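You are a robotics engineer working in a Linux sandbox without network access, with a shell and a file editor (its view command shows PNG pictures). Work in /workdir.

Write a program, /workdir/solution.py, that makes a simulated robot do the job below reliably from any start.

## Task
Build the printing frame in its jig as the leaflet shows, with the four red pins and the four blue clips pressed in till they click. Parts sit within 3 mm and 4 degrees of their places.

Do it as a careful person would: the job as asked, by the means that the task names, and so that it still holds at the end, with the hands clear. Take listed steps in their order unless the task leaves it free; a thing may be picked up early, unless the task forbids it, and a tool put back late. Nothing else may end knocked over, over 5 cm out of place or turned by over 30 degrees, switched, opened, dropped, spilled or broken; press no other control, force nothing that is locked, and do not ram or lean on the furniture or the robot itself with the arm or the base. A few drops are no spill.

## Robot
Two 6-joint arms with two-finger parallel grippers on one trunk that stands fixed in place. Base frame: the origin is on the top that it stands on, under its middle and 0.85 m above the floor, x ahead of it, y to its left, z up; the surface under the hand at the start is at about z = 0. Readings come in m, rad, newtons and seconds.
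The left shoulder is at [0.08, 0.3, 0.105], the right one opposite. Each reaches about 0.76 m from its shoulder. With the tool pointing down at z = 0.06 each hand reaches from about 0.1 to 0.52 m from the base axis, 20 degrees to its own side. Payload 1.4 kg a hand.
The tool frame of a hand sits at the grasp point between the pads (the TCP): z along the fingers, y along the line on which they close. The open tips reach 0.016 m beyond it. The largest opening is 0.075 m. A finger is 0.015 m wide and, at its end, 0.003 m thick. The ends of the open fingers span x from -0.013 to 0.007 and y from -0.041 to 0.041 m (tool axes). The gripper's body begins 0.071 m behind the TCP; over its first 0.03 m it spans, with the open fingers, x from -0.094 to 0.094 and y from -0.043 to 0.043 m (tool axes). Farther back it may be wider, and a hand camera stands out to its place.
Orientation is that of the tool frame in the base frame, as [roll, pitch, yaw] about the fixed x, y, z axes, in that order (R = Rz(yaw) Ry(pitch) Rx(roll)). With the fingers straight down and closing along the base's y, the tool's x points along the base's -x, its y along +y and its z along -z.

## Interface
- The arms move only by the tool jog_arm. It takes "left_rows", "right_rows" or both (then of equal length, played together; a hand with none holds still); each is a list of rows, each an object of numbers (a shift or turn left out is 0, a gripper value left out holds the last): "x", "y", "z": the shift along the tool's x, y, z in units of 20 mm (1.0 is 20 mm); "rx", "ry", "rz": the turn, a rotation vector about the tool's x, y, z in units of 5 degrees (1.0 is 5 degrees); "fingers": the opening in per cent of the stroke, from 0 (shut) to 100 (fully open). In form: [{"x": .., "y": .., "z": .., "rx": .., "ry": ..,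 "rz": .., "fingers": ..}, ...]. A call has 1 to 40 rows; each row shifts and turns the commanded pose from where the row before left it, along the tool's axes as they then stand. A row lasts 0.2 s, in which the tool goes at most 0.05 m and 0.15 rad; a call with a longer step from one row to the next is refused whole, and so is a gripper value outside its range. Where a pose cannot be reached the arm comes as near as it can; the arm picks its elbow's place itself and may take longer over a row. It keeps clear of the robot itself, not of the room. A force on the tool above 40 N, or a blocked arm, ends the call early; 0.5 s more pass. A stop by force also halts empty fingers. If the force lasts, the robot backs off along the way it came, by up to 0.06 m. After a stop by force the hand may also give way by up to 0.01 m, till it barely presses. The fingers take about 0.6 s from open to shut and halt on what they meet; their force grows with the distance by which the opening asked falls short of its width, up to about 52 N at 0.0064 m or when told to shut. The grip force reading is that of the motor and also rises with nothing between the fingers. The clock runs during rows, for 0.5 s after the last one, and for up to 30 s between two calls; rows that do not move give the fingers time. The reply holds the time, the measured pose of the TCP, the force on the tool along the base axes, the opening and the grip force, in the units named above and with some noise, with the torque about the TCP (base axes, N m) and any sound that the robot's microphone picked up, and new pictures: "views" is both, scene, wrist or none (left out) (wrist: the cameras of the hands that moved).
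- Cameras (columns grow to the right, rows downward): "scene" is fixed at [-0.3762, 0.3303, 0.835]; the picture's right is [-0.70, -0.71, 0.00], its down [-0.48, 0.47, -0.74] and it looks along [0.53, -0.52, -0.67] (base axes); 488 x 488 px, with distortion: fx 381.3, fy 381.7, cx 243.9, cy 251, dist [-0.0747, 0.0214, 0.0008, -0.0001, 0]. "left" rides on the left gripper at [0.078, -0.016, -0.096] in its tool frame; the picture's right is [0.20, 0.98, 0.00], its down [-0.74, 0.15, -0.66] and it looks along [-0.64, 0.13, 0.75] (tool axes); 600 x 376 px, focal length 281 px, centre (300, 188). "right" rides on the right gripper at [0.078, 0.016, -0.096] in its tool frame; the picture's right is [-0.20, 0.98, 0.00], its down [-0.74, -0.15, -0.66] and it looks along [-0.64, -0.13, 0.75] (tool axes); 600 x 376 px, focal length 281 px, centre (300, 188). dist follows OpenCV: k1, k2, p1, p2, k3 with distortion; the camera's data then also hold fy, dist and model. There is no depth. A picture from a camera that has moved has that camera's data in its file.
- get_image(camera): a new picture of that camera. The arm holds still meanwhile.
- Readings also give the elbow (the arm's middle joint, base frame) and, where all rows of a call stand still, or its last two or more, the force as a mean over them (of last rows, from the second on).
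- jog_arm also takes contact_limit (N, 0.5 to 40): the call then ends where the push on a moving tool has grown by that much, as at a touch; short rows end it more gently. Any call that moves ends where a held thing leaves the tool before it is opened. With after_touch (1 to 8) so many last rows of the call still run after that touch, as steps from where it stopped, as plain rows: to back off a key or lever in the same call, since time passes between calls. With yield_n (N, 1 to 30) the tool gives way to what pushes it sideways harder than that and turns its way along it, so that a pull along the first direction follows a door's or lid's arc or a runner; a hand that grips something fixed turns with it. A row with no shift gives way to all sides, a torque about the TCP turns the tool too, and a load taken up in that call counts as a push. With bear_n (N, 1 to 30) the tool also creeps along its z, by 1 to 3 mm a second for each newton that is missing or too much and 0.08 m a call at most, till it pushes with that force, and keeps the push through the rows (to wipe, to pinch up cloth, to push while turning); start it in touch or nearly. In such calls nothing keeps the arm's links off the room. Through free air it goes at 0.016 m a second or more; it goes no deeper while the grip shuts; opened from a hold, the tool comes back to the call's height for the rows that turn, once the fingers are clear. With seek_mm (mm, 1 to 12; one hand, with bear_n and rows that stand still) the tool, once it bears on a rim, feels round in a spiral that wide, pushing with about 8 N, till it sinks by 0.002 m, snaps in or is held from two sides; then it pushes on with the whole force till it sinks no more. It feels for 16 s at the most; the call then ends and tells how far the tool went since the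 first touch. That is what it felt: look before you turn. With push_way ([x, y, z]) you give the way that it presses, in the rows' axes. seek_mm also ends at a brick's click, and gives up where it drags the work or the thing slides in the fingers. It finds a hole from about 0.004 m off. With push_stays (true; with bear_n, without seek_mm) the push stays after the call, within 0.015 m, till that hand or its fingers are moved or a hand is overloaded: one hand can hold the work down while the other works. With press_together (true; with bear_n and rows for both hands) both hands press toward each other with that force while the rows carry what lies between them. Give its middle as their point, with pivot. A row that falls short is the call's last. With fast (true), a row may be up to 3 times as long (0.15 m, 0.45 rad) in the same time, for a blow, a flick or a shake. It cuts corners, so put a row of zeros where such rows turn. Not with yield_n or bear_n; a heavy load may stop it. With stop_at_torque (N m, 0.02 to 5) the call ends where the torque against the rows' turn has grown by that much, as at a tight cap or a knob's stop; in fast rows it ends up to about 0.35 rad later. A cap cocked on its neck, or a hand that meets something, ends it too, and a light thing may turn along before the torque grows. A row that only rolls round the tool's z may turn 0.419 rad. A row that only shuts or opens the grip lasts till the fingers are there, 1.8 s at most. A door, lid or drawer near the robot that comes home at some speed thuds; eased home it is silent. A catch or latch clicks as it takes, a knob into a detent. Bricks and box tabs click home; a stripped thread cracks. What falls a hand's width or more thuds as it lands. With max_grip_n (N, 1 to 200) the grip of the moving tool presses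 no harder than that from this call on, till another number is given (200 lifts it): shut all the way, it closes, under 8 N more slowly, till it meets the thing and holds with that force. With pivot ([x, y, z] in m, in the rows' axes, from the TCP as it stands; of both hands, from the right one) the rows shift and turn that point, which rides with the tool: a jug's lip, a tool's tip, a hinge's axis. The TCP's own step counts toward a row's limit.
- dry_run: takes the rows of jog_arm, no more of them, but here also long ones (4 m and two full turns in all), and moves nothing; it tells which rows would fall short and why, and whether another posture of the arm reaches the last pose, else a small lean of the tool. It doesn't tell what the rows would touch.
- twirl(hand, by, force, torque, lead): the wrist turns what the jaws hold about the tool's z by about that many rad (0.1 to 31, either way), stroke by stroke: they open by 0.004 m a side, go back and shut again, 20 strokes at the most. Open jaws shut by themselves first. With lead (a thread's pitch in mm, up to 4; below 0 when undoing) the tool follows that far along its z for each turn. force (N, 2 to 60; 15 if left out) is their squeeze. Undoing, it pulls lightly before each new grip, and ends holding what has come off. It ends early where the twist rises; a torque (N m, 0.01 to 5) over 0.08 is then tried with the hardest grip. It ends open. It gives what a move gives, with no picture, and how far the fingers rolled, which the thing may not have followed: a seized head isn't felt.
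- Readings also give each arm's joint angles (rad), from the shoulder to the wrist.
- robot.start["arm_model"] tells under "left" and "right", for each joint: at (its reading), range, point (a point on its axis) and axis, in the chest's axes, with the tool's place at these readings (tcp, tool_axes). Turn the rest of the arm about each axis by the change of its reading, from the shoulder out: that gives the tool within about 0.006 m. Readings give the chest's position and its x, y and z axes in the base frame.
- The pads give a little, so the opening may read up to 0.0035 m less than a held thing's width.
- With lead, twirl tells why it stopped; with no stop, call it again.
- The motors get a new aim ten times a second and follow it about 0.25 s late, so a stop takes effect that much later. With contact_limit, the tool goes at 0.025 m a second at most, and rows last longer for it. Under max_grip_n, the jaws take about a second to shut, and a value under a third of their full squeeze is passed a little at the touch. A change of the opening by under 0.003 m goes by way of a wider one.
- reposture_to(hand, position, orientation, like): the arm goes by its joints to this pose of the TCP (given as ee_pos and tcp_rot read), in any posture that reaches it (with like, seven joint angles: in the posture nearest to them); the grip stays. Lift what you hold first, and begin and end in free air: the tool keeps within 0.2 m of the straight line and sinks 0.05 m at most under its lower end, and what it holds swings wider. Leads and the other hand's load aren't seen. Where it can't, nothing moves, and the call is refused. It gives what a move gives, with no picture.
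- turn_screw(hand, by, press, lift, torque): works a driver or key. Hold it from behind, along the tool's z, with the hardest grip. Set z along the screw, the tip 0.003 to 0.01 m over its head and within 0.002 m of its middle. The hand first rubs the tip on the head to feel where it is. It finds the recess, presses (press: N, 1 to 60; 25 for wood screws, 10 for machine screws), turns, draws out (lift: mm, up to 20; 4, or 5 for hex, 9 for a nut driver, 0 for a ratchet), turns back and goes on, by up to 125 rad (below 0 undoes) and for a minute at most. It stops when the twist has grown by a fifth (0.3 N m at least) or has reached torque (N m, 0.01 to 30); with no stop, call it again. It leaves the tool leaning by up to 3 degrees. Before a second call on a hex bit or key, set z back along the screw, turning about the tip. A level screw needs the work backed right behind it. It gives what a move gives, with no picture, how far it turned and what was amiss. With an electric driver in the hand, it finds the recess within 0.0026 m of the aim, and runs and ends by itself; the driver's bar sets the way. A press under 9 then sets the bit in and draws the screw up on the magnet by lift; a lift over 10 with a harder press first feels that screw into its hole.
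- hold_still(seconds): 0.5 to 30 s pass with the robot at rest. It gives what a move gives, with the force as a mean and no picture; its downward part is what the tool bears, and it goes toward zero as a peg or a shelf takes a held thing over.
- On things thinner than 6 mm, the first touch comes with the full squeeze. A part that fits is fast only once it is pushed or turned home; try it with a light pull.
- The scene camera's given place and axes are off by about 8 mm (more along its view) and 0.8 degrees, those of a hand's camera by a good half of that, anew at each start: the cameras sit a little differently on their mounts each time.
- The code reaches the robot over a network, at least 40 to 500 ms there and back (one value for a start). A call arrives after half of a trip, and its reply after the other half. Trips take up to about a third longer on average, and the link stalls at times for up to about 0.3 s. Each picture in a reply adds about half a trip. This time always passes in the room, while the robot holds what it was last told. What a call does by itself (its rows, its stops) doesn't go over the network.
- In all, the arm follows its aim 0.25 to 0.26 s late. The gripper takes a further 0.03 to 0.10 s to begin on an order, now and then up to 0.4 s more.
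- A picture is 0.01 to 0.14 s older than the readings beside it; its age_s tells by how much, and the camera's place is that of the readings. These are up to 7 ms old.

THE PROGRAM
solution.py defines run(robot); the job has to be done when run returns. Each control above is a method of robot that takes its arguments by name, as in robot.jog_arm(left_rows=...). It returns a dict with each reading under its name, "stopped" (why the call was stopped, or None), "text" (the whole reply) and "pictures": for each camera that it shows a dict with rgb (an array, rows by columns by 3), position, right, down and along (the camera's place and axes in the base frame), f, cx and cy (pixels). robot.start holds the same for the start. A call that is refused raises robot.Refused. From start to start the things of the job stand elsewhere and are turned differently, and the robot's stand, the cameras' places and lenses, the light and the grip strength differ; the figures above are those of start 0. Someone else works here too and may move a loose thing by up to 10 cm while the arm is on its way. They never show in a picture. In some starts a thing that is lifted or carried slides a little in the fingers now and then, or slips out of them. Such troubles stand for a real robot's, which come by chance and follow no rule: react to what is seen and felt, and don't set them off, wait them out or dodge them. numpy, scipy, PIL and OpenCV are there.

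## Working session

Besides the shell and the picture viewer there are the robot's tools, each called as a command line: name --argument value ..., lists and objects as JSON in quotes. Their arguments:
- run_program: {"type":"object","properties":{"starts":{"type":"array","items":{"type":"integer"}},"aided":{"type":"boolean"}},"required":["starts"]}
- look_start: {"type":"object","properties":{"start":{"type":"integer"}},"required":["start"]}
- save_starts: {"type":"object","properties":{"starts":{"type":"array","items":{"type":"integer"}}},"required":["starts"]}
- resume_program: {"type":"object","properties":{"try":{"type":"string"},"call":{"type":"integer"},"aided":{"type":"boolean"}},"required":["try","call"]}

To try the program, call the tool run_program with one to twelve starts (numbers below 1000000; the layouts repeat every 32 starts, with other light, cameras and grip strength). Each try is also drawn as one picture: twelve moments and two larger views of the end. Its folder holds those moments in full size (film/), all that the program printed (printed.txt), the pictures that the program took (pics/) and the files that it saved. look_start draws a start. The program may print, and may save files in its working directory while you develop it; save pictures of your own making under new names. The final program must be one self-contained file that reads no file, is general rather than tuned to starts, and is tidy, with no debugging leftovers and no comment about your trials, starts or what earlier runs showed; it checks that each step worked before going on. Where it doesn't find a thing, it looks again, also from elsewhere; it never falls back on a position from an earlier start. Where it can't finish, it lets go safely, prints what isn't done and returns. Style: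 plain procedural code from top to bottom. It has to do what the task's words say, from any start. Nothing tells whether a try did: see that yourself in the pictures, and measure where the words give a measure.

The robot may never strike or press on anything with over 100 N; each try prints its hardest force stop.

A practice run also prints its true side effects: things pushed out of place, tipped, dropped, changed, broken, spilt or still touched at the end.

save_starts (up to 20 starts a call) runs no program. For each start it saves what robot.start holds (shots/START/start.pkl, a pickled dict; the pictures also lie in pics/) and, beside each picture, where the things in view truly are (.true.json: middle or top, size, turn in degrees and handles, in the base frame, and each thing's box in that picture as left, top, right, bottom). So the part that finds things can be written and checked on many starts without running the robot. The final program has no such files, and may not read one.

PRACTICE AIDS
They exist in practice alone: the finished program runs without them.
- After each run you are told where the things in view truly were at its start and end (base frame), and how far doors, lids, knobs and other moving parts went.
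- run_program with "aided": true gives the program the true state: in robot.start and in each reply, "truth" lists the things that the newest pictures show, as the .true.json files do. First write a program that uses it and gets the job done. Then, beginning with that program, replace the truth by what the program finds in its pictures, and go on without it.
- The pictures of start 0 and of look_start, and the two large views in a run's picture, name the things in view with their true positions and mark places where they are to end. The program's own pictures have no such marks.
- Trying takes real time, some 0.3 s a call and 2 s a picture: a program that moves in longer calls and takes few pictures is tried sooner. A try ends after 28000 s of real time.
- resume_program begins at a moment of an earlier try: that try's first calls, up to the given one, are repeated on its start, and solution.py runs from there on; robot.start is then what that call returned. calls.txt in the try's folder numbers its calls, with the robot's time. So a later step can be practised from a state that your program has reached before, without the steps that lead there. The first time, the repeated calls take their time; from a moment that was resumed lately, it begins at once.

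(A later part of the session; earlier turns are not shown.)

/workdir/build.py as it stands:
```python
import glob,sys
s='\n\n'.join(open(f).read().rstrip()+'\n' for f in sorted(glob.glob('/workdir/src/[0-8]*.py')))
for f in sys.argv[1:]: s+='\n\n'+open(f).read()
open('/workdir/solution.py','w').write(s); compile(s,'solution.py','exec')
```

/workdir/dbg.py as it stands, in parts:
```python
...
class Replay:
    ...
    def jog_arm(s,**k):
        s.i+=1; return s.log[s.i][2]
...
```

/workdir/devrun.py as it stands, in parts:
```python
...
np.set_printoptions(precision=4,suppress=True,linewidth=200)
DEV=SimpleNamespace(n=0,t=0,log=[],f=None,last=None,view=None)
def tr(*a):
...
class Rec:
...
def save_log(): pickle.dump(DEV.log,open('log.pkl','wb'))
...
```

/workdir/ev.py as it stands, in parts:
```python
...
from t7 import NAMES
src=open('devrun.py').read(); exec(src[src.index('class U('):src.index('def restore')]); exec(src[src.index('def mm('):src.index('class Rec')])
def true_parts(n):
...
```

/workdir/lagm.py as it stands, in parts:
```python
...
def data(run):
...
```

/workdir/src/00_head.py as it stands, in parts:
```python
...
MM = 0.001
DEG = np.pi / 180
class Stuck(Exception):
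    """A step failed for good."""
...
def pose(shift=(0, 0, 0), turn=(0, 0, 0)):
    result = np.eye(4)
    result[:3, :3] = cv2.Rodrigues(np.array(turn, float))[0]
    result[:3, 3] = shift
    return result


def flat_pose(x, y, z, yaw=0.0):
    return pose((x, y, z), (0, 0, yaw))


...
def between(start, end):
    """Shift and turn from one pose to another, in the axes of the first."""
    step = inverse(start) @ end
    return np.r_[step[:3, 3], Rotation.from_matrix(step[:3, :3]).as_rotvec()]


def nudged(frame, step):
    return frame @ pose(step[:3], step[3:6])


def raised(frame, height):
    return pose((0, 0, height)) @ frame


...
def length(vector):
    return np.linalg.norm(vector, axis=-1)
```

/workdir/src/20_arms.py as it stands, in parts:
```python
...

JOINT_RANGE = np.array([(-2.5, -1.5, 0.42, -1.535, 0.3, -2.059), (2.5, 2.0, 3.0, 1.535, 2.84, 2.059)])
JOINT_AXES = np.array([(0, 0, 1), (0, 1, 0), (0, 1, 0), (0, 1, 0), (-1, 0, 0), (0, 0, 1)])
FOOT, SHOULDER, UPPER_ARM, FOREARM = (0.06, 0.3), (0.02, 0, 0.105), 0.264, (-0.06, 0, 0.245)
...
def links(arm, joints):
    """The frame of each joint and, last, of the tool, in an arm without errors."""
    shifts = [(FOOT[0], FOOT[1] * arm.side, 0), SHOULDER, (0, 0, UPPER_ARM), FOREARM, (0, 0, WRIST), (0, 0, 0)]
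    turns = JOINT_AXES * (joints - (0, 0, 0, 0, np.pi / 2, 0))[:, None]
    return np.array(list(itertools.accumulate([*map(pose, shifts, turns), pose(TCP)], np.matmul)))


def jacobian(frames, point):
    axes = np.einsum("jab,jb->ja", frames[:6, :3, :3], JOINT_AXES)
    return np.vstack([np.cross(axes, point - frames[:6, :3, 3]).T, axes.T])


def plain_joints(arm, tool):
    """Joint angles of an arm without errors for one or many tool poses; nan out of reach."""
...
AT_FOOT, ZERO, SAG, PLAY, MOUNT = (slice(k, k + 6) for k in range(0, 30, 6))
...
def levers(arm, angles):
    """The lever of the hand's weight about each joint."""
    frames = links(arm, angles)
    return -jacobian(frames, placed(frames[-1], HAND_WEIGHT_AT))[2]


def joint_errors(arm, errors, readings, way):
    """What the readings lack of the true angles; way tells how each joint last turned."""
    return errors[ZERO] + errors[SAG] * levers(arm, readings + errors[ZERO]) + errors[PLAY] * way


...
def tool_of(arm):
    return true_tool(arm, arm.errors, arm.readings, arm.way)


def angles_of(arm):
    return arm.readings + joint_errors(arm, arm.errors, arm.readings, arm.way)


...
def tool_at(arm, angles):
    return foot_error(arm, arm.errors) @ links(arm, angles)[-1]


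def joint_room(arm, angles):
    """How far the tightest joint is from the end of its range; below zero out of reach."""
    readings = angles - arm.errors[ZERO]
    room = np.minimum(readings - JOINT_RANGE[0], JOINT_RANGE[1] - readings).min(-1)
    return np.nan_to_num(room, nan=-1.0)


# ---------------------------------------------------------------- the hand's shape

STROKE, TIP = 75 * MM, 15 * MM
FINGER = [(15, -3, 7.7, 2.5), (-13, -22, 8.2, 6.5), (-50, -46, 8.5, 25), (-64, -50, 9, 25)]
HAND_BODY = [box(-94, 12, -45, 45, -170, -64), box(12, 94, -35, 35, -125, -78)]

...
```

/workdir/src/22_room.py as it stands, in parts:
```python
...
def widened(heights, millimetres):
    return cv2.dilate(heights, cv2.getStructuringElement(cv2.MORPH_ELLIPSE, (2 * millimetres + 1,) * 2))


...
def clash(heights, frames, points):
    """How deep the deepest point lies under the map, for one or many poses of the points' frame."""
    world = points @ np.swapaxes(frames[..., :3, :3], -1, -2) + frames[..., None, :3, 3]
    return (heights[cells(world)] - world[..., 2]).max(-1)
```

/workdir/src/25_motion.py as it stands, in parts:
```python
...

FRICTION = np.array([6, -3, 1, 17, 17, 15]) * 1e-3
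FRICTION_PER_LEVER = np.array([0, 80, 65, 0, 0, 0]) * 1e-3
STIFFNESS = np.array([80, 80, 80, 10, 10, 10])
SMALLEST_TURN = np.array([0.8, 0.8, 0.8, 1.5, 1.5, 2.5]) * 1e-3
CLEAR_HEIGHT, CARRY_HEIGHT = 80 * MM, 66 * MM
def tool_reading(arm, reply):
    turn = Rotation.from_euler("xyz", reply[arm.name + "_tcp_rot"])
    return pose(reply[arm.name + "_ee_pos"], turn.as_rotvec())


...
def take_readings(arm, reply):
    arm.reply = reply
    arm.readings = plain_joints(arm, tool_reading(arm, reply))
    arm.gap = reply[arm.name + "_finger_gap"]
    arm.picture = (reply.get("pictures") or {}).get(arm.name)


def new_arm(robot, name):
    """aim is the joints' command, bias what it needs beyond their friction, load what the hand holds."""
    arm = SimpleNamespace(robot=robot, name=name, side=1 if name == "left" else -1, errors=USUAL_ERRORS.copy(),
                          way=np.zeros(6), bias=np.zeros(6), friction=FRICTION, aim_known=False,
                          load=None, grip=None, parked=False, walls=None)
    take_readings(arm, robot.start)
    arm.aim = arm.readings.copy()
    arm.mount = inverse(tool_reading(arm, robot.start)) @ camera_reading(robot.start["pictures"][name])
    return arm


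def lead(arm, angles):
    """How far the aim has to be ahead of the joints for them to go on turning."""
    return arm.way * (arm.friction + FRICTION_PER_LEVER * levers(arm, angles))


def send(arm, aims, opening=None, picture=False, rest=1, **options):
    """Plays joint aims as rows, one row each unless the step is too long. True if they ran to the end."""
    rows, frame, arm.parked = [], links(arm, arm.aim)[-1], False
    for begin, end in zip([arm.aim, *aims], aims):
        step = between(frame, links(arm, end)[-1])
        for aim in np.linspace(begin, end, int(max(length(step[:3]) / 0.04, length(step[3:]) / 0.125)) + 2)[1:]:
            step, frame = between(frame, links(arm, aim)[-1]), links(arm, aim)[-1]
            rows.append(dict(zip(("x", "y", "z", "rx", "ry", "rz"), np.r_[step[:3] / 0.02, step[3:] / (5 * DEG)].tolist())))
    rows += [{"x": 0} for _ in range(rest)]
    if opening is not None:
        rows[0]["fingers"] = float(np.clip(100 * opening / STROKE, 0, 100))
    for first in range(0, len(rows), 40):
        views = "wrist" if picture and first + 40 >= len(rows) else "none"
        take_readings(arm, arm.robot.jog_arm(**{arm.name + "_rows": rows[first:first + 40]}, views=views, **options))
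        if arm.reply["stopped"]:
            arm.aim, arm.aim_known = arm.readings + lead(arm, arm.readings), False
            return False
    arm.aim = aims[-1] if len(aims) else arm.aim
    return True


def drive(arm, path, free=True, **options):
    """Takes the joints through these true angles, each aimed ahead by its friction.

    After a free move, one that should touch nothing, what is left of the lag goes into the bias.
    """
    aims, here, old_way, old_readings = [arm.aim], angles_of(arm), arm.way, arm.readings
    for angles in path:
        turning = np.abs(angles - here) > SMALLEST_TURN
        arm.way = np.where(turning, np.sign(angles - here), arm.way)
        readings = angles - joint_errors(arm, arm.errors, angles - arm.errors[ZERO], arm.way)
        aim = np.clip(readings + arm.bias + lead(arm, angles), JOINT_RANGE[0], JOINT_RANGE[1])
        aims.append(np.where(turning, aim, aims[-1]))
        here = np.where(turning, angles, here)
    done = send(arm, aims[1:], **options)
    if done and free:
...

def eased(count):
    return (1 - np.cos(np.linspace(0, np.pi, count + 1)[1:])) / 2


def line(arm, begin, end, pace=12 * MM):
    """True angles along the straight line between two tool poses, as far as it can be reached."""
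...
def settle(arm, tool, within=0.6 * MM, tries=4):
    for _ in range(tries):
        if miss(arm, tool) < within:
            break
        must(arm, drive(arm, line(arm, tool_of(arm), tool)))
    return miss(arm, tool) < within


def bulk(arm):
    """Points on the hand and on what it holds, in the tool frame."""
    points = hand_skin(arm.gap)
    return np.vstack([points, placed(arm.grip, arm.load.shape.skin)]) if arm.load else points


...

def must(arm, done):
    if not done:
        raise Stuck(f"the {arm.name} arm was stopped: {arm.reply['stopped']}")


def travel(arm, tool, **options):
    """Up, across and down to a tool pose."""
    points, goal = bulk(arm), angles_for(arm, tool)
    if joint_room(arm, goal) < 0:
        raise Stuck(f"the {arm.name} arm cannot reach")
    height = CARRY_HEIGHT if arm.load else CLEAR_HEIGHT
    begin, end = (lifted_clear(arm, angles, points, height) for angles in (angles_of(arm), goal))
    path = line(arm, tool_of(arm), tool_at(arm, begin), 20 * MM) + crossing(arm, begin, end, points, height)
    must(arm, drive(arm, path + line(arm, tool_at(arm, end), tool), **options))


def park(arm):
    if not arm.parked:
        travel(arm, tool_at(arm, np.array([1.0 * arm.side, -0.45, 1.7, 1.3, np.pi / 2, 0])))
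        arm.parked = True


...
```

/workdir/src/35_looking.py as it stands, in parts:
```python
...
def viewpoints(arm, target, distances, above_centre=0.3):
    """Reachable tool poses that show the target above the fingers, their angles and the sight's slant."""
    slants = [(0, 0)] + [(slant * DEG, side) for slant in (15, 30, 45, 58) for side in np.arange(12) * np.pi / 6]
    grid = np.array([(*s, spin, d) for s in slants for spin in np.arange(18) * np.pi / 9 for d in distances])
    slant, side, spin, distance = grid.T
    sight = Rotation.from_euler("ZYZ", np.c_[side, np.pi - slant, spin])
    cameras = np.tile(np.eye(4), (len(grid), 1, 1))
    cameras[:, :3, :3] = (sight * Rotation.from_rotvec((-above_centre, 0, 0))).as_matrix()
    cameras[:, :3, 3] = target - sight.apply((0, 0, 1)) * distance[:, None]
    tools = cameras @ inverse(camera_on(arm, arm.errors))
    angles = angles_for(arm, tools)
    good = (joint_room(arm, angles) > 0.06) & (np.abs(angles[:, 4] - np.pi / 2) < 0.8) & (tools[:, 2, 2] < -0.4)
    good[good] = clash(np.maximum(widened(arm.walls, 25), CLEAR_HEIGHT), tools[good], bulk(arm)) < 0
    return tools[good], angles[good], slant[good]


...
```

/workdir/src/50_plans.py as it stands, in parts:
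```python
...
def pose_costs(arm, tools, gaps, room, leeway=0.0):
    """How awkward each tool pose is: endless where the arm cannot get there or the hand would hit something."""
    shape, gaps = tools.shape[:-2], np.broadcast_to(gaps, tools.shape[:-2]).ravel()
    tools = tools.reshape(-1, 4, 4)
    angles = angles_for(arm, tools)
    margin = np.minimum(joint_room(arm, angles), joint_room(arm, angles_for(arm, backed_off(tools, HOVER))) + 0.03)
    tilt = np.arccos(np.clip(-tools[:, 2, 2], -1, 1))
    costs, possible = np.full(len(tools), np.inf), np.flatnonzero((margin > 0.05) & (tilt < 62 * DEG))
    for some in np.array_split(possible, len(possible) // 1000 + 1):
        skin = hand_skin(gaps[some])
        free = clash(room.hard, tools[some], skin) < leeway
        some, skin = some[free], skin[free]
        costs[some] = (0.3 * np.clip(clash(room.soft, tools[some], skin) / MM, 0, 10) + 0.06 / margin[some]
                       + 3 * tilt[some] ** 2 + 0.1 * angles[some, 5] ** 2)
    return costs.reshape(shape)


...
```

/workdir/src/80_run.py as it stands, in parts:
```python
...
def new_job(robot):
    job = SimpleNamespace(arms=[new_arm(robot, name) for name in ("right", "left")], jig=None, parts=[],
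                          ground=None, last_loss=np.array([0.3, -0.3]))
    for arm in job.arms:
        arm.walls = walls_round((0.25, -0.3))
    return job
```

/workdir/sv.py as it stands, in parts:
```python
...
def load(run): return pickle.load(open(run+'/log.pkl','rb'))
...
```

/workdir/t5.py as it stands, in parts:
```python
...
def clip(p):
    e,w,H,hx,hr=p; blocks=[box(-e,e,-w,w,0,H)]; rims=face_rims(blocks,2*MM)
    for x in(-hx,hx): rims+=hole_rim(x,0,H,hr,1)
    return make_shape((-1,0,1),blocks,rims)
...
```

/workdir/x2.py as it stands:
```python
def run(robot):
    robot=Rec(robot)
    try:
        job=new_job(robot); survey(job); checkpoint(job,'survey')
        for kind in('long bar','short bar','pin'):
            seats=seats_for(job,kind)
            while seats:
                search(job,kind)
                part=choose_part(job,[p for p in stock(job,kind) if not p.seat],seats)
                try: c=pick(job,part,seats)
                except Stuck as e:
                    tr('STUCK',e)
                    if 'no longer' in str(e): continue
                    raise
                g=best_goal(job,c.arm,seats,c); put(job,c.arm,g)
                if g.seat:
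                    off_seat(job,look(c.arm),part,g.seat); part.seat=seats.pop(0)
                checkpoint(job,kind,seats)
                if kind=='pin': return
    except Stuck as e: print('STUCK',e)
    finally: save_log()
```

View /workdir/v/a.png

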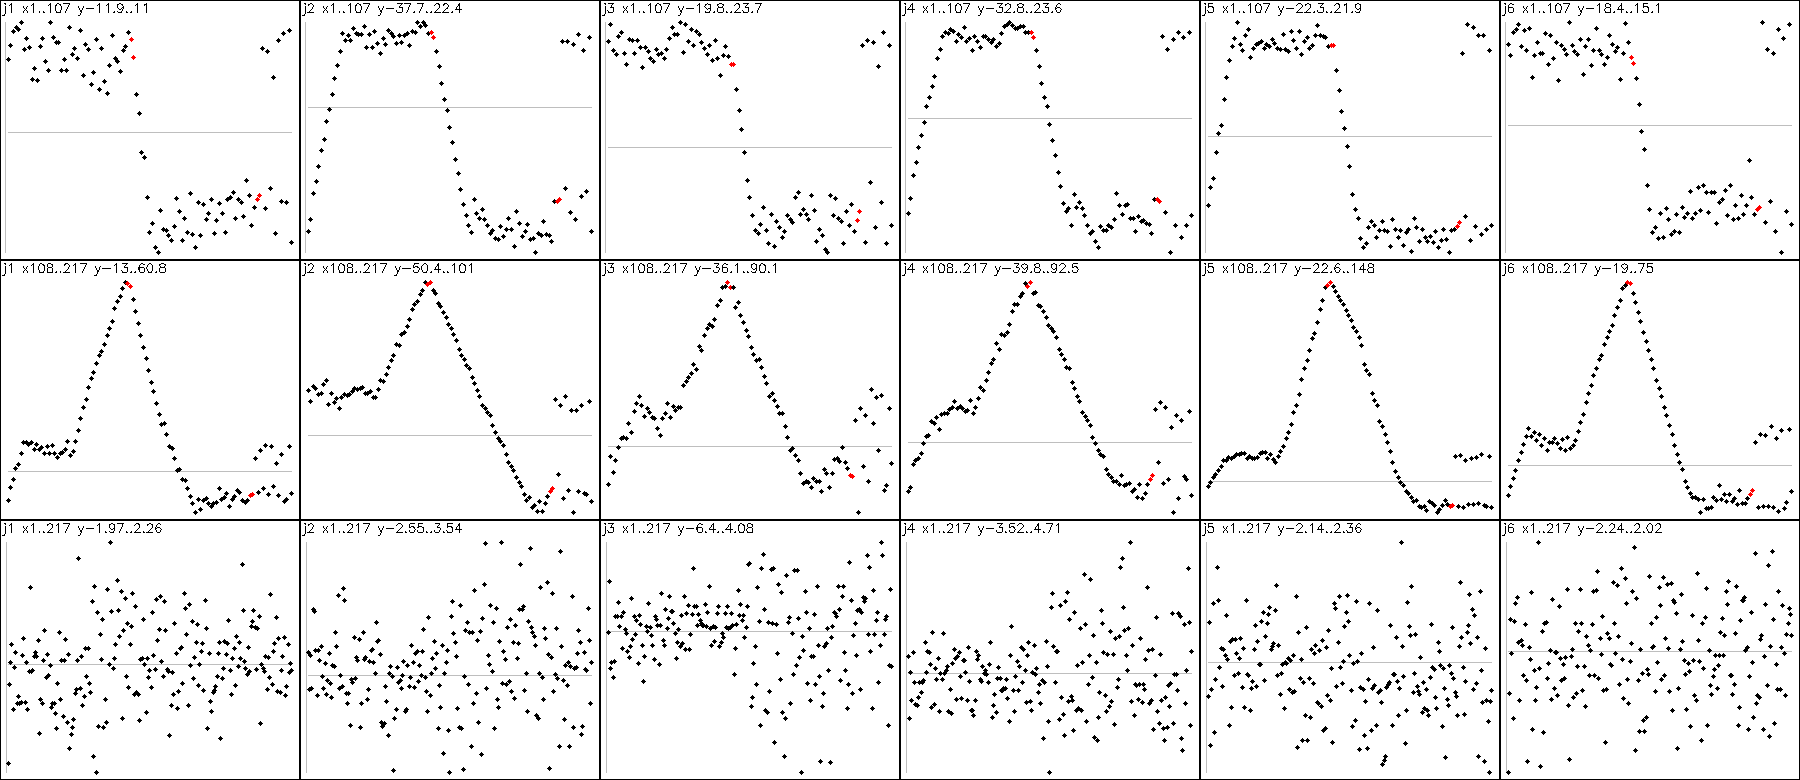

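```bash
cd /workdir && export OMP_NUM_THREADS=1 && cat > t12.py <<'E'
from dbg import *
L=pickle.load(open(sys.argv[1]+'/log.pkl','rb')); C=[e for e in L if e[0]=='call']
s=pickle.load(open('shots/0/start.pkl','rb')); a=new_arm(SimpleNamespace(start=s),'right'); cmd=links(a,a.readings)[-1]
X={};R={}
for e in C:
    for w in e[3].get('right_rows',[]): cmd=cmd@pose([w.get(c,0)*.02 for c in 'xyz'],[w.get(c,0)*5*DEG for c in('rx','ry','rz')])
    take_readings(a,e[4]); T=tool_reading(a,e[4]); q=plain_joints(a,cmd)
    X[e[1]]=np.r_[cmd[:3,3]-T[:3,3],Rotation.from_matrix(cmd[:3,:3]@T[:3,:3].T).as_rotvec()]*1e3; R[e[1]]=(q-a.readings)*1e3,a.readings*1e3
np.set_printoptions(precision=2)
for lo,hi in((16,46),(64,93),(113+8,128),(196,200)):
    A=np.array([X[k] for k in range(lo,hi+1)]); print(lo,hi,A.mean(0),np.diff(A,axis=0).std(0)/2**.5)
    A=np.array([R[k][0] for k in range(lo,hi+1)]); d=np.diff(A,axis=0); print('   ',d.std(0)/2**.5)
    if hi-lo>20: print(np.corrcoef(d.T).round(1))
for k in range(20,34): print(k,(R[k][1]-R[k-1][1]).round(1))
for k in (46,47,48,93,94,95): print(k,X[k])
for k in range(203,218): print(k,X[k])
print(C[50][4]['right_ee_pos'],C[50][4]['right_tcp_rot'],C[50][4]['right_joint angles'])
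E
python3 t12.py runs/014_start0
```

```text
16 46 [-11.45   0.71  -4.2  -11.3   60.08  -7.98] [0.49 0.3  0.35 1.8  2.19 2.03]
    [1.84 1.77 1.81 1.13 1.46 2.19]
[[ 1.  -0.1  0.2  0.1 -0.8  0.6]
 [-0.1  1.  -0.5  0.5  0.3 -0.1]
 [ 0.2 -0.5  1.  -0.5 -0.   0.4]
 [ 0.1  0.5 -0.5  1.  -0.2 -0.2]
 [-0.8  0.3 -0.  -0.2  1.  -0.5]
 [ 0.6 -0.1  0.4 -0.2 -0.5  1. ]]
64 93 [ 11.43  -1.83   7.84   9.58 -72.49   6.34] [0.5  0.3  0.45 2.18 2.85 2.6 ]
    [1.69 2.57 2.59 2.   1.81 2.27]
[[ 1.   0.1  0.1  0.  -0.7  0.2]
 [ 0.1  1.  -0.7  0.8 -0.  -0.5]
 [ 0.1 -0.7  1.  -0.7 -0.1  0.4]
 [ 0.   0.8 -0.7  1.   0.  -0.5]
 [-0.7 -0.  -0.1  0.   1.  -0.4]
 [ 0.2 -0.5  0.4 -0.5 -0.4  1. ]]
121 128 [ -8.25   8.97 -18.89  35.    57.29   4.05] [0.72 0.65 0.75 1.61 3.48 2.83]
    [1.39 0.84 2.26 1.58 1.44 2.01]
196 200 [  7.27 -10.62  27.22 -44.95 -71.69  -3.04] [0.7  0.48 1.16 2.36 4.88 2.53]
    [0.82 3.75 4.23 4.22 2.03 2.91]
20 [4.  4.2 4.9 2.3 3.7 9.5]
21 [ 6.7  4.   3.9  4.6  3.7 -1.1]
22 [2.9 2.1 4.8 1.7 5.3 4.6]
23 [5.1 9.4 2.4 7.4 3.3 4.8]
24 [-0.3  0.6  1.9  3.2  4.4 -0.7]
25 [6.7 7.4 1.8 6.9 2.7 7.3]
26 [ 3.4 -0.3  5.4  0.6  4.6  4.8]
27 [5.1 7.3 3.9 5.2 4.9 4.5]
28 [1.2 6.4 1.7 5.4 4.2 1.9]
29 [8.5 0.3 9.9 1.4 1.2 9. ]
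30 [ 0.9  5.5 -1.4  3.9  6.9 -0. ]
31 [4.6 0.3 7.2 4.9 4.4 3. ]
32 [7.4 4.7 1.8 4.6 0.  7.7]
33 [2.8 4.9 7.1 3.2 5.7 1.8]
46 [-11.04   0.42  -1.82 -18.46  57.56  -8.51]
47 [-10.54   0.42  -1.72 -16.7   56.47  -7.44]
48 [-10.04   0.22  -1.62 -15.05  54.37  -8.37]
93 [ 10.11  -2.87   9.2    0.76 -62.97   5.35]
94 [  9.51  -2.67   8.8    0.77 -60.97   5.35]
95 [  9.11  -2.57   8.3    0.77 -58.97   5.35]
203 [ -8.97   7.55 -14.53  31.66  52.3   -0.96]
204 [  8.01 -10.18  25.27 -44.7  -62.79   0.75]
205 [-10.87   9.45 -14.73  34.    59.18  -1.32]
206 [  6.61  -9.18  26.27 -45.76 -65.74   1.16]
207 [ -9.77   9.45 -16.63  30.49  59.18   0.18]
208 [  7.31 -10.18  26.07 -44.23 -66.87  -0.  ]
209 [ -9.57   9.55 -15.53  31.59  52.34  -3.96]
210 [  6.11  -8.38  24.57 -44.92 -67.6    2.99]
211 [-10.77   6.85 -14.63  31.09  55.11  -4.3 ]
212 [  6.41  -9.88  21.77 -42.81 -61.7    2.17]
213 [-10.27   8.85 -16.43  34.41  56.47  -3.97]
214 [  7.61 -11.58  28.47 -46.39 -71.48  -1.6 ]
215 [  7.61 -11.38  28.17 -46.32 -71.52  -3.6 ]
216 [ -9.87   9.85 -15.73  33.66  56.99  -2.14]
217 [  7.81 -10.18  27.37 -45.33 -73.48  -5.78]
[0.2394, -0.1567, 0.0616] [-3.07, -0.466, 3.089] [0.469, 0.412, 0.0, 1.765, 1.408, 1.408, 0.468]
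```

```bash
cd /workdir && export OMP_NUM_THREADS=1 && cat > t13.py <<'E'
from lagm import *
S=[]
for run in ['runs/013_start%d'%i for i in (35,45,49,54,61)]:
    for n,(a,c0,D) in data(run).items():
        rows=[]
        for R,rd,k,F in D:
            fr=links(a,rd); rows.append((plain_joints(a,c0@R),rd,levers(a,rd),jacobian(fr,fr[-1][:3,3])/np.array([.8,.8,.8,3,3,3])[:,None]*1e3,len(R)))
        S.append(rows)
def pred(p,gain=0,gf=0,sel=None):
    out=[]
    for rows in S:
        q=rows[0][1]; b=np.zeros(6); fb=np.zeros(6)
        for Q,rd,lv,J,n in rows[1:]:
            band=(p[:6]+np.r_[0,p[6:8],0,0,0]*np.abs(lv))*1e-3+fb; bias=(np.r_[0,p[8:12],0]*lv+p[12:18])*1e-3+b
            for k in Q: q=np.clip(q,k-bias-band,k-bias+band)
            w=(Q[-1]-bias-q)/band; e=q-rd; on=np.abs(w)>.95
            b=b+gain*e*on; fb=fb+gf*e*np.sign(w)*on
            if sel is None or sel(n): out.append(J@e)
            q=rd
    return np.array(out)
p0=np.r_[8,4,12,21,18,15,60,25,-12,-10,-15,-30,np.zeros(6)]
r=least_squares(lambda p:np.r_[pred(p).ravel(),(p-p0)*.05],p0,loss='soft_l1',max_nfev=20); np.set_printoptions(precision=1); print(r.x); np.set_printoptions(precision=2)
for g,gf in((0,0),(.1,0),(.2,0),(.35,0),(.5,0),(1,0),(.1,.05),(.2,.1),(.2,.2),(.35,.1)):
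    print(g,gf,*[np.sqrt((pred(r.x,g,gf,s)**2).mean(0))*[.8,.8,.8,3,3,3] for s in(lambda n:n<=5,lambda n:n>5)])
E
python3 t13.py
```

```text
runs/013_start49 left cut at 43
[  8.1   2.4  13.1  21.   17.8  15.4  66.2  18.5 -14.5 -11.5   7.7 -38.1  -1.    2.2  -0.6  -1.1  -0.1  -0.7]
0 0 [1.14 0.96 1.48 3.82 4.15 3.12] [1.2  1.31 1.36 5.2  5.03 5.7 ]
0.1 0 [0.93 0.8  1.28 3.49 3.83 2.81] [1.2  1.3  1.31 5.3  5.07 5.91]
0.2 0 [0.92 0.78 1.3  3.6  3.93 2.81] [1.24 1.33 1.33 5.45 5.27 6.09]
0.35 0 [0.93 0.77 1.37 3.76 4.08 2.87] [1.3  1.39 1.39 5.7  5.57 6.37]
0.5 0 [0.96 0.77 1.44 3.91 4.25 3.05] [1.36 1.44 1.48 5.97 5.86 6.64]
1 0 [1.21 0.91 1.82 4.88 5.48 3.98] [1.62 1.65 1.8  7.24 6.95 7.58]
0.1 0.05 [0.97 0.81 1.45 3.75 4.11 2.74] [1.18 1.27 1.27 5.03 4.99 5.78]
0.2 0.1 [0.98 0.86 1.52 4.03 4.21 2.82] [1.22 1.3  1.29 5.12 5.18 5.99]
0.2 0.2 [1.04 0.9  1.71 4.39 4.67 2.9 ] [1.23 1.34 1.34 5.24 5.27 6.18]
0.35 0.1 [0.97 0.86 1.54 4.15 4.24 2.91] [1.28 1.37 1.37 5.36 5.5  6.25]
```

```bash
cd /workdir && export OMP_NUM_THREADS=1 && python3 - <<'E'
import pickle,glob,re,collections
c=collections.Counter()
for f in glob.glob('runs/01[1-4]*/log.pkl'):
    for e in pickle.load(open(f,'rb')):
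        if e[0]=='call':
            for l in e[4]['text'].split('\n'):
                if not re.match(r'(t:|left_|right_|chest)',l): c[re.sub(r'-?[\d.]+','#',l)[:220]]+=1
for k,v in c.most_common(): print(v,k)
E
```

```text
724 right joints allow a turn about the tool's z of: [#, #]
226 left joints allow a turn about the tool's z of: [#, #]
17 right hand out of reach, approached as far as the arm can: row # (row #: joint # at its end (# is at the shoulder); short by # m and # rad)
2 left hand out of reach, approached as far as the arm can: row # (row #: the arm would meet the other arm; short by # m and # rad)
```

```bash
cd /workdir && export OMP_NUM_THREADS=1 && python3 - <<'E'
import pickle,glob,re,collections
for f in glob.glob('runs/01[1-4]*/log.pkl'):
    for e in pickle.load(open(f,'rb')):
        if e[0]=='call' and 'other arm' in e[4]['text']:
            r=e[4]; print(f,e[1],len(e[3]['left_rows']),[r[k] for k in('left_ee_pos','left_tcp_rot','left_elbow','right_ee_pos','right_elbow','right_joint angles')],[l for l in r['text'].split('\n') if 'other arm' in l])
E
sed -n 1,200p runs/013_start49/trace.txt | grep -E "^(3[6-9]|4[0-6]) " | cut -c1-150
```

```text
runs/012_start0/log.pkl 29 19 [[0.2359, -0.1088, 0.2287], [3.056, -0.665, -0.037], [0.0731, 0.1698, 0.3449], [0.1648, -0.4776, 0.2469], [0.0102, -0.218, 0.3421], [-1.021, -0.456, 0.0, 1.712, 1.335, 1.578, -0.049]] ['left hand out of reach, approached as far as the arm can: row 17 (row 17: the arm would meet the other arm; short by 0.005 m and 0.035 rad)']
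runs/013_start49/log.pkl 43 9 [[0.1267, -0.1977, 0.1925], [-2.372, 0.096, -2.856], [0.0741, 0.2209, 0.3622], [0.1821, -0.4834, 0.2585], [0.0069, -0.2131, 0.3391], [-1.026, -0.48, 0.0, 1.716, 1.257, 1.517, 0.009]] ['left hand out of reach, approached as far as the arm can: row 5 (row 5: the arm would meet the other arm; short by 0.003 m and 0.035 rad)']
37 228s   drive l 38 err -1.0 5.2 2.7 | -1.0 0.7 -0.5 dq -6 8 4 -32 10 -6 bias 10 -4 -2 9 -15 -15 way -+-+++
37 228s   jig 37 q0.98/177 -0.8 -0.6 1.4 | -0.1 0.3 0.1
39 240s   drive l 31 err 1.9 0.4 -2.7 | -0.5 0.3 -0.7 dq -0 -3 -7 21 1 -7 bias 10 -1 4 -12 -16 -8 way +-+---
39 240s   jig 39 q0.98/179 -0.2 -0.4 0.1 | 0.1 0.2 0.0
41 250s   drive l 29 err -0.3 -2.6 2.0 | 0.6 -0.5 0.4 dq 2 6 -3 10 -8 13 bias 8 -8 6 -20 -9 -21 way -++-++
41 250s   jig 41 q0.81/141 0.6 0.4 -0.4 | 0.2 -0.6 -0.1
43 262s   drive l 36 err -3.1 1.7 2.3 | 1.0 0.5 5.3 dq 12 -2 15 -33 -15 104 bias -3 -6 -8 13 6 -25 way ---++-
43 262s   jig 43 q0.99/118 0.2 -0.1 -0.2 | 0.2 0.1 -0.0
43 262s errors -4 -1 -0 2 -17 0 / 2 1 1 -7 -39 9 / 1 1 10 -3 2 1 /
44 270s   drive l 33 err 41.8 -23.8 3.1 | 0.2 0.4 4.7 dq -88 120 -190 8 26 -21 bias 25 -25 25 6 -20 -3 way +-++--
46 282s   drive l 32 err 24.9 31.6 -1.5 | -2.4 3.2 2.5 dq 100 26 -64 -50 86 175 bias -25 -25 25 25 -25 -25 way --++++
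```

```bash
cd /workdir && export OMP_NUM_THREADS=1 && python3 - <<'E'
import re
p='src/25_motion.py'; s=open(p).read()
a=s.index('FRICTION = '); b=s.index('STIFFNESS')
s=s[:a]+'''FRICTION = np.array([8, 2.5, 13, 21, 18, 15.5]) * 1e-3
FRICTION_PER_LEVER = np.array([0, 66, 18, 0, 0, 0]) * 1e-3
DROOP_PER_LEVER = np.array([0, -9, -13, 0, -38, 0]) * 1e-3
'''+s[b:]
s=s.replace('''    """aim is the joints' command, bias what it needs beyond their friction, load what the hand holds."""''','''    """aim is the joints' command, bias what it needs beyond their friction, load what the hand holds."""''')
s=s.replace('''way=np.zeros(6), bias=np.zeros(6), friction=FRICTION, aim_known=False,
                          load=None, grip=None, parked=False, walls=None)''','''way=np.zeros(6), bias=np.zeros(6), load=None, grip=None, parked=False, walls=None)''')
a=s.index('def lead('); b=s.index('def eased(')
s=s[:a]+'''def lead(arm, angles):
    """How far the aim has to be ahead of the joints for them to go on turning."""
    lever = levers(arm, angles)
    return arm.bias + DROOP_PER_LEVER * lever + arm.way * (FRICTION + FRICTION_PER_LEVER * np.abs(lever))


def regain(arm):
    """Sets the command to where the arm stands, after a call that has left it elsewhere."""
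    reply, arm.aim = arm.reply, arm.readings
    try:
        take_readings(arm, arm.robot.reposture_to(hand=arm.name, position=reply[arm.name + "_ee_pos"],
                                                  orientation=reply[arm.name + "_tcp_rot"],
                                                  like=reply[arm.name + "_joint angles"]))
    except arm.robot.Refused:
        arm.aim = arm.readings + lead(arm, arm.readings)


def send(arm, aims, opening=None, picture=False, rest=1, **options):
    """Plays joint aims as rows, one row each unless the step is too long. Raises Stuck if they are cut short."""
    rows, frame, arm.parked = [], links(arm, arm.aim)[-1], False
    for begin, end in zip([arm.aim, *aims], aims):
        halves = np.array([links(arm, aim)[-1] for aim in np.linspace(begin, end, 3)])
        step = np.abs([between(*halves[:2]), between(*halves[1:])]).max(0) * 2
        for aim in np.linspace(begin, end, int(max(length(step[:3]) / 0.04, length(step[3:]) / 0.125)) + 2)[1:]:
            step, frame = between(frame, links(arm, aim)[-1]), links(arm, aim)[-1]
            rows.append(dict(zip(("x", "y", "z", "rx", "ry", "rz"), np.r_[step[:3] / 0.02, step[3:] / (5 * DEG)].tolist())))
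    rows += [{"x": 0} for _ in range(rest)]
    if opening is not None:
        rows[0]["fingers"] = float(np.clip(100 * opening / STROKE, 0, 100))
    for first in range(0, len(rows), 40):
        views = "wrist" if picture and first + 40 >= len(rows) else "none"
        take_readings(arm, arm.robot.jog_arm(**{arm.name + "_rows": rows[first:first + 40]}, views=views, **options))
        trouble = arm.reply["stopped"] or ("short by" in arm.reply["text"] and "it could not follow")
        if trouble:
            regain(arm)
            raise Stuck(f"the {arm.name} arm was stopped: {trouble}")
    arm.aim = aims[-1] if len(aims) else arm.aim


def drive(arm, path, free=True, **options):
    """Takes the joints through these true angles, each aimed ahead by its friction.

    A free move is one that should touch nothing: its error goes into the bias.
    """
    aims, here, ahead = [arm.aim], angles_of(arm), arm.aim - arm.readings
    readings, turned = arm.readings, np.zeros(6, bool)
    for angles in path + path[-1:] * DEV.tail:
        turning = np.abs(angles - here) > SMALLEST_TURN
        arm.way, here, turned = np.where(turning, np.sign(angles - here), arm.way), np.where(turning, angles, here), turned | turning
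        readings = np.where(turned, here - joint_errors(arm, arm.errors, here - arm.errors[ZERO], arm.way), readings)
        ahead = ahead + DEV.rate * turned * (lead(arm, here) - ahead)
        aims.append(np.clip(readings + ahead, JOINT_RANGE[0], JOINT_RANGE[1]))
    send(arm, aims[1:], **options)
    if free:
        arm.bias = np.clip(arm.bias + DEV.gain * turned * np.clip(readings - arm.readings, -0.015, 0.015), -0.02, 0.02)


'''+s[b:]
s=s.replace('must(arm, drive(arm, line(arm, tool_of(arm), tool)))','drive(arm, line(arm, tool_of(arm), tool))')
a=s.index('def must('); b=s.index('def travel(')
s=s[:a]+s[b:]
s=s.replace('must(arm, drive(arm, path + line(arm, tool_at(arm, end), tool), **options))','drive(arm, path + line(arm, tool_at(arm, end), tool), **options)')
s=s.replace('[1.0 * arm.side, -0.45, 1.7, 1.3, np.pi / 2, 0]','[1.3 * arm.side, 0.1, 1.35, 1.3, np.pi / 2, 0]')
open(p,'w').write(s)
p='src/20_arms.py'; s=open(p).read()
s=s.replace('(-2.5, -1.5, 0.42, -1.535, 0.3, -2.059), (2.5, 2.0, 3.0, 1.535, 2.84, 2.059)','(-2.5, -1.5, 0.42, -1.52, 0.3, -2.045), (2.5, 2.0, 3.0, 1.52, 2.84, 2.045)')
s=s.replace('''    return np.nan_to_num(room, nan=-1.0)
''','''    return np.nan_to_num(room, nan=-1.0)


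def crowds(arm, tools):
    """Whether the hand or the wrist would come too near the other arm."""
    points = np.array([(0, 0, 0), (0.08, 0, -0.1), (-0.044, 0, -0.24)]) @ np.swapaxes(tools[..., :2, :3], -1, -2)
    return length(points + tools[..., None, :2, 3] - (FOOT[0], -FOOT[1] * arm.side)).min(-1) < 0.16
''')
open(p,'w').write(s)
p='src/35_looking.py'; s=open(p).read()
s=s.replace('''    good[good] = clash(np.maximum(widened(arm.walls, 25), CLEAR_HEIGHT), tools[good], bulk(arm)) < 0
''','''    good[good] = clash(np.maximum(widened(arm.walls, 25), CLEAR_HEIGHT), tools[good], bulk(arm)) < 0
    good &= ~crowds(arm, tools)
''')
open(p,'w').write(s)
p='src/50_plans.py'; s=open(p).read()
s=s.replace('np.flatnonzero((margin > 0.05) & (tilt < 62 * DEG))','np.flatnonzero((margin > 0.05) & (tilt < 62 * DEG) & ~crowds(arm, tools))')
open(p,'w').write(s)
p='src/60_handling.py'; s=open(p).read()
s=re.sub(r'must\(arm, (drive\(.*\))\)\n',r'\1\n',s); open(p,'w').write(s)
p='devrun.py'; s=open(p).read()
s=s.replace('last=None,view=None)','last=None,view=None,tail=2,rate=.7,gain=.25)'); open(p,'w').write(s)
E
grep -n "must(" src/*.py
cat > x4.py <<'E'
def run(robot):
    robot=Rec(robot); rng=np.random.default_rng(0)
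    try:
        job=new_job(robot); a=job.arms[0]; park(job.arms[1])
        for P,tilt in (((.3,-.15,.08),0),((.42,-.05,.08),0),((.56,-.56,.08),.5)):
            T=flat_pose(*P,np.arctan2(P[1]+.3,P[0]-.06))@pose(turn=(0,np.pi-tilt,0)); travel(a,T)
            for DEV.tail,DEV.rate in ((0,1),(2,.7),(5,.45)):
                E=[]
                for k in range(14):
                    G=nudged(T,rng.normal(size=6)*[.001,.001,.001,.004,.004,.004]); drive(a,line(a,tool_of(a),G)); E.append(between(G,tool_of(a))*1e3)
                print(P[0],DEV.tail,np.sqrt(np.mean(np.square(E[2:]),0)).round(1),end=' ')
                E=[]
                for k in range(4):
                    drive(a,line(a,tool_of(a),raised(T,.03)))
                    for h in(.018,.009,0):
                        G=nudged(raised(T,h),rng.normal(size=6)*[.0005,.0005,.0005,.002,.002,.002]); drive(a,line(a,tool_of(a),G,3*MM))
                        if h<.01: E.append(between(G,tool_of(a))*1e3)
                print('desc',np.sqrt(np.mean(np.square(E),0)).round(1))
        park(a)
    except Stuck as e: print('STUCK',e)
    finally: save_log()
E
python3 build.py devrun.py x4.py
```

```text
(no output)
```

run_program --starts '[1]' --aided true

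```text
start 1: the program ran to its end; ended at 195 s after 92 calls; force stops 0; side effects: none; picture: runs/015_start1/film.png
truly, at the start (base frame, m): long frame bar middle [0.197, -0.364, 0.024], turned -93.0 degrees; short frame bar middle [0.405, -0.269, 0.02], turned 177.0 degrees; long frame bar middle [0.248, -0.366, 0.024], turned 87.0 degrees; short frame bar middle [0.452, -0.327, 0.02], turned 4.0 degrees; yellow mesh panel middle [0.427, 0.245, 0.016], turned -90.0 degrees; red corner pin middle [0.215, 0.338, 0.017], turned -152.0 degrees; blue mesh clip middle [0.532, -0.498, 0.009], turned 11.0 degrees; red corner pin middle [0.225, 0.214, 0.017], turned -35.0 degrees; blue mesh clip middle [0.343, -0.451, 0.013], turned -8.0 degrees; red corner pin middle [0.18, 0.184, 0.017], turned -108.0 degrees; red corner pin middle [0.529, 0.213, 0.017], turned 54.0 degrees; blue mesh clip middle [0.624, -0.369, 0.005], turned -26.0 degrees; mesh panel board middle [0.387, 0.245, 0.016], turned -90.0 degrees; front panel of the first station middle [0.127, -0.682, 0.0], its own corners [[0.088, -0.524, 0.0], [0.084, -0.825, 0.0], [0.19, -0.849, 0.0], [0.202, -0.53, 0.0]], 100% lying open; middle panel of the first station middle [0.29, -0.697, 0.0], its own corners [[0.25, -0.541, 0.0], [0.247, -0.84, 0.0], [0.351, -0.86, 0.0], [0.364, -0.55, 0.0]], 100% lying open; back panel of the first station middle [0.446, -0.701, 0.0], its own corners [[0.406, -0.548, 0.0], [0.403, -0.844, 0.0], [0.508, -0.861, 0.0], [0.517, -0.557, 0.0]], 100% lying open
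truly, at the end (base frame, m): long frame bar middle [0.197, -0.364, 0.024], turned -93.0 degrees; short frame bar middle [0.405, -0.269, 0.02], turned 177.0 degrees; long frame bar middle [0.248, -0.366, 0.024], turned 87.0 degrees; short frame bar middle [0.452, -0.327, 0.02], turned 4.0 degrees; yellow mesh panel middle [0.427, 0.245, 0.016], turned -90.0 degrees; red corner pin middle [0.215, 0.338, 0.017], turned -152.0 degrees; blue mesh clip middle [0.532, -0.498, 0.009], turned 11.0 degrees; red corner pin middle [0.225, 0.214, 0.017], turned -35.0 degrees; blue mesh clip middle [0.343, -0.451, 0.013], turned -8.0 degrees; red corner pin middle [0.18, 0.184, 0.017], turned -108.0 degrees; blue mesh clip middle [0.464, -0.431, 0.013], turned 164.0 degrees; red corner pin middle [0.529, 0.213, 0.017], turned 54.0 degrees; blue mesh clip middle [0.624, -0.369, 0.005], turned -26.0 degrees; frame jig middle [0.312, -0.05, 0.013], turned -90.0 degrees; small squeegee middle [0.237, 0.57, 0.034], turned -90.0 degrees; frame bar board middle [0.336, -0.37, 0.004], turned -93.0 degrees
0.3 0 [0.5 0.5 0.7 2.5 3.2 3.6] desc [0.6 0.4 0.9 2.  2.5 2.9]
0.3 2 [0.9 0.7 0.9 2.8 3.7 3. ] desc [0.5 0.5 0.7 2.2 3.4 3.4]
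0.3 5 [0.7 0.5 0.6 2.2 3.1 3.8] desc [0.5 0.2 0.6 2.  3.1 4. ]
STUCK the right arm cannot reach
```

```bash
cd /workdir && export OMP_NUM_THREADS=1 && python3 - <<'E'
p='src/25_motion.py'; s=open(p).read()
a=s.index('    aims, here, ahead = '); b=s.index('def eased(')
s=s[:a]+'''    aims, here, turned = [arm.aim], angles_of(arm), np.zeros(6, bool)
    for angles in path:
        turning = np.abs(angles - here) > SMALLEST_TURN
        arm.way, here = np.where(turning, np.sign(angles - here), arm.way), np.where(turning, angles, here)
        readings = here - joint_errors(arm, arm.errors, here - arm.errors[ZERO], arm.way)
        aims.append(np.where(turning, np.clip(readings + lead(arm, here), *JOINT_RANGE), aims[-1]))
        turned |= turning
    send(arm, aims[1:], **options)
    if free:
        arm.bias = np.clip(arm.bias + 0.25 * turned * np.clip(here - angles_of(arm), -0.015, 0.015), -0.02, 0.02)


'''+s[b:]
open(p,'w').write(s)
E
python3 build.py devrun.py x2.py
```

```text
(no output)
```

run_program --starts '[0,1,12]' --aided true

```text
start 0: the program ran to its end; ended at 445 s after 117 calls; force stops 0; side effects: fr long1 is still touched; picture: runs/016_start0/film.png
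truly, at the start (base frame, m): long frame bar middle [0.211, -0.46, 0.024], turned -90.0 degrees; short frame bar middle [0.314, -0.593, 0.02], turned 93.0 degrees; long frame bar middle [0.263, -0.46, 0.024], turned 90.0 degrees; short frame bar middle [0.415, -0.419, 0.02], turned 0.0 degrees; yellow mesh panel middle [0.427, 0.145, 0.016], turned -90.0 degrees; red corner pin middle [0.515, 0.01, 0.017], turned -23.0 degrees; blue mesh clip middle [0.056, -0.473, 0.005], turned 9.0 degrees; red corner pin middle [0.226, 0.195, 0.017], turned 17.0 degrees; blue mesh clip middle [0.566, -0.559, 0.006], turned 61.0 degrees; red corner pin middle [0.327, 0.112, 0.025], turned 28.0 degrees; blue mesh clip middle [0.413, -0.52, 0.013], turned -63.0 degrees; red corner pin middle [0.243, 0.229, 0.017], turned -179.0 degrees; blue mesh clip middle [0.433, -0.609, 0.011], turned -122.0 degrees; mesh panel board middle [0.387, 0.145, 0.016], turned -90.0 degrees; front panel of the first station middle [0.127, -0.782, 0.0], its own corners [[0.088, -0.624, 0.0], [0.084, -0.925, 0.0], [0.19, -0.949, 0.0], [0.202, -0.63, 0.0]], 100% lying open; sample screen middle [0.425, 0.47, 0.013], turned -90.0 degrees
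truly, at the end (base frame, m): long frame bar middle [0.397, -0.149, 0.032], turned 90.0 degrees; short frame bar middle [0.314, -0.593, 0.02], turned 93.0 degrees; long frame bar middle [0.265, -0.461, 0.058], turned 90.0 degrees; short frame bar middle [0.415, -0.419, 0.02], turned 0.0 degrees; yellow mesh panel middle [0.427, 0.145, 0.016], turned -90.0 degrees; red corner pin middle [0.515, 0.01, 0.017], turned -23.0 degrees; blue mesh clip middle [0.056, -0.473, 0.005], turned 9.0 degrees; red corner pin middle [0.226, 0.195, 0.017], turned 17.0 degrees; blue mesh clip middle [0.566, -0.559, 0.006], turned 61.0 degrees; red corner pin middle [0.327, 0.112, 0.025], turned 28.0 degrees; blue mesh clip middle [0.413, -0.52, 0.013], turned -63.0 degrees; red corner pin middle [0.243, 0.229, 0.017], turned -179.0 degrees; blue mesh clip middle [0.433, -0.609, 0.011], turned -122.0 degrees; frame bar board middle [0.351, -0.46, 0.004], turned -90.0 degrees; small squeegee middle [0.237, 0.47, 0.034], turned -90.0 degrees; frame jig middle [0.312, -0.15, 0.013], turned -90.0 degrees
STUCK the long bar is not seen in the fingers

start 1: the program ran to its end; ended at 836 s after 318 calls; force stops 0; side effects: none; picture: runs/016_start1/film.png
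truly, at the start (base frame, m): long frame bar middle [0.197, -0.364, 0.024], turned -93.0 degrees; short frame bar middle [0.405, -0.269, 0.02], turned 177.0 degrees; long frame bar middle [0.248, -0.366, 0.024], turned 87.0 degrees; short frame bar middle [0.452, -0.327, 0.02], turned 4.0 degrees; yellow mesh panel middle [0.427, 0.245, 0.016], turned -90.0 degrees; red corner pin middle [0.215, 0.338, 0.017], turned -152.0 degrees; blue mesh clip middle [0.532, -0.498, 0.009], turned 11.0 degrees; red corner pin middle [0.225, 0.214, 0.017], turned -35.0 degrees; blue mesh clip middle [0.343, -0.451, 0.013], turned -8.0 degrees; red corner pin middle [0.18, 0.184, 0.017], turned -108.0 degrees; red corner pin middle [0.529, 0.213, 0.017], turned 54.0 degrees; blue mesh clip middle [0.624, -0.369, 0.005], turned -26.0 degrees; mesh panel board middle [0.387, 0.245, 0.016], turned -90.0 degrees; front panel of the first station middle [0.127, -0.682, 0.0], its own corners [[0.088, -0.524, 0.0], [0.084, -0.825, 0.0], [0.19, -0.849, 0.0], [0.202, -0.53, 0.0]], 100% lying open; middle panel of the first station middle [0.29, -0.697, 0.0], its own corners [[0.25, -0.541, 0.0], [0.247, -0.84, 0.0], [0.351, -0.86, 0.0], [0.364, -0.55, 0.0]], 100% lying open; back panel of the first station middle [0.446, -0.701, 0.0], its own corners [[0.406, -0.548, 0.0], [0.403, -0.844, 0.0], [0.508, -0.861, 0.0], [0.517, -0.557, 0.0]], 100% lying open
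truly, at the end (base frame, m): long frame bar middle [0.397, -0.05, 0.032], turned 90.0 degrees; short frame bar middle [0.311, 0.065, 0.028], turned 180.0 degrees; long frame bar middle [0.226, -0.051, 0.032], turned -90.0 degrees; short frame bar middle [0.312, -0.166, 0.028], turned 1.0 degrees; yellow mesh panel middle [0.427, 0.245, 0.016], turned -90.0 degrees; red corner pin middle [0.215, 0.338, 0.017], turned -152.0 degrees; blue mesh clip middle [0.532, -0.498, 0.009], turned 11.0 degrees; red corner pin middle [0.225, 0.214, 0.017], turned -35.0 degrees; blue mesh clip middle [0.343, -0.451, 0.013], turned -8.0 degrees; red corner pin middle [0.397, -0.166, 0.043], turned 133.0 degrees; blue mesh clip middle [0.464, -0.431, 0.013], turned 164.0 degrees; red corner pin middle [0.529, 0.213, 0.017], turned 54.0 degrees; blue mesh clip middle [0.624, -0.369, 0.005], turned -26.0 degrees; frame jig middle [0.312, -0.05, 0.013], turned -90.0 degrees; small squeegee middle [0.237, 0.57, 0.034], turned -90.0 degrees; frame bar board middle [0.336, -0.37, 0.004], turned -93.0 degrees
truly, parts that move: first near register stop slides from -40 (shut) to 40 (open) mm: 0 at the start, 0 to 0 on the way, 0 at the end

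start 12: the program ran to its end; ended at 397 s after 93 calls; force stops 0; side effects: fr long1 is still touched; picture: runs/016_start12/film.png
truly, at the start (base frame, m): long frame bar middle [0.209, -0.467, 0.024], turned -89.0 degrees; short frame bar middle [0.41, -0.358, 0.02], turned -179.0 degrees; long frame bar middle [0.26, -0.466, 0.024], turned 91.0 degrees; short frame bar middle [0.412, -0.422, 0.02], turned 1.0 degrees; yellow mesh panel middle [0.427, 0.145, 0.016], turned -90.0 degrees; red corner pin middle [0.489, -0.049, 0.017], turned 62.0 degrees; blue mesh clip middle [0.458, -0.626, 0.01], turned -107.0 degrees; red corner pin middle [0.179, 0.093, 0.017], turned -131.0 degrees; blue mesh clip middle [0.372, -0.556, 0.013], turned 47.0 degrees; red corner pin middle [0.21, 0.154, 0.017], turned -52.0 degrees; blue mesh clip middle [0.078, -0.456, 0.005], turned -98.0 degrees; red corner pin middle [0.311, 0.153, 0.025], turned -98.0 degrees; blue mesh clip middle [0.512, -0.556, 0.013], turned 154.0 degrees; mesh panel board middle [0.387, 0.145, 0.016], turned -90.0 degrees; front panel of the first station middle [0.127, -0.782, 0.0], its own corners [[0.088, -0.624, 0.0], [0.084, -0.925, 0.0], [0.19, -0.949, 0.0], [0.202, -0.63, 0.0]], 100% lying open; sample screen middle [0.425, 0.47, 0.013], turned -90.0 degrees
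truly, at the end (base frame, m): long frame bar middle [0.397, -0.151, 0.032], turned 90.0 degrees; short frame bar middle [0.41, -0.358, 0.02], turned -179.0 degrees; long frame bar middle [0.262, -0.466, 0.056], turned 91.0 degrees; short frame bar middle [0.412, -0.422, 0.02], turned 1.0 degrees; yellow mesh panel middle [0.427, 0.145, 0.016], turned -90.0 degrees; red corner pin middle [0.489, -0.049, 0.017], turned 62.0 degrees; blue mesh clip middle [0.458, -0.626, 0.01], turned -107.0 degrees; red corner pin middle [0.179, 0.093, 0.017], turned -131.0 degrees; blue mesh clip middle [0.372, -0.556, 0.013], turned 47.0 degrees; red corner pin middle [0.21, 0.154, 0.017], turned -52.0 degrees; blue mesh clip middle [0.078, -0.456, 0.005], turned -98.0 degrees; red corner pin middle [0.311, 0.153, 0.025], turned -98.0 degrees; blue mesh clip middle [0.512, -0.556, 0.013], turned 154.0 degrees; frame bar board middle [0.348, -0.464, 0.004], turned -89.0 degrees; small squeegee middle [0.237, 0.47, 0.034], turned -90.0 degrees; frame jig middle [0.312, -0.15, 0.013], turned -90.0 degrees
STUCK the long bar is not seen in the fingers
```

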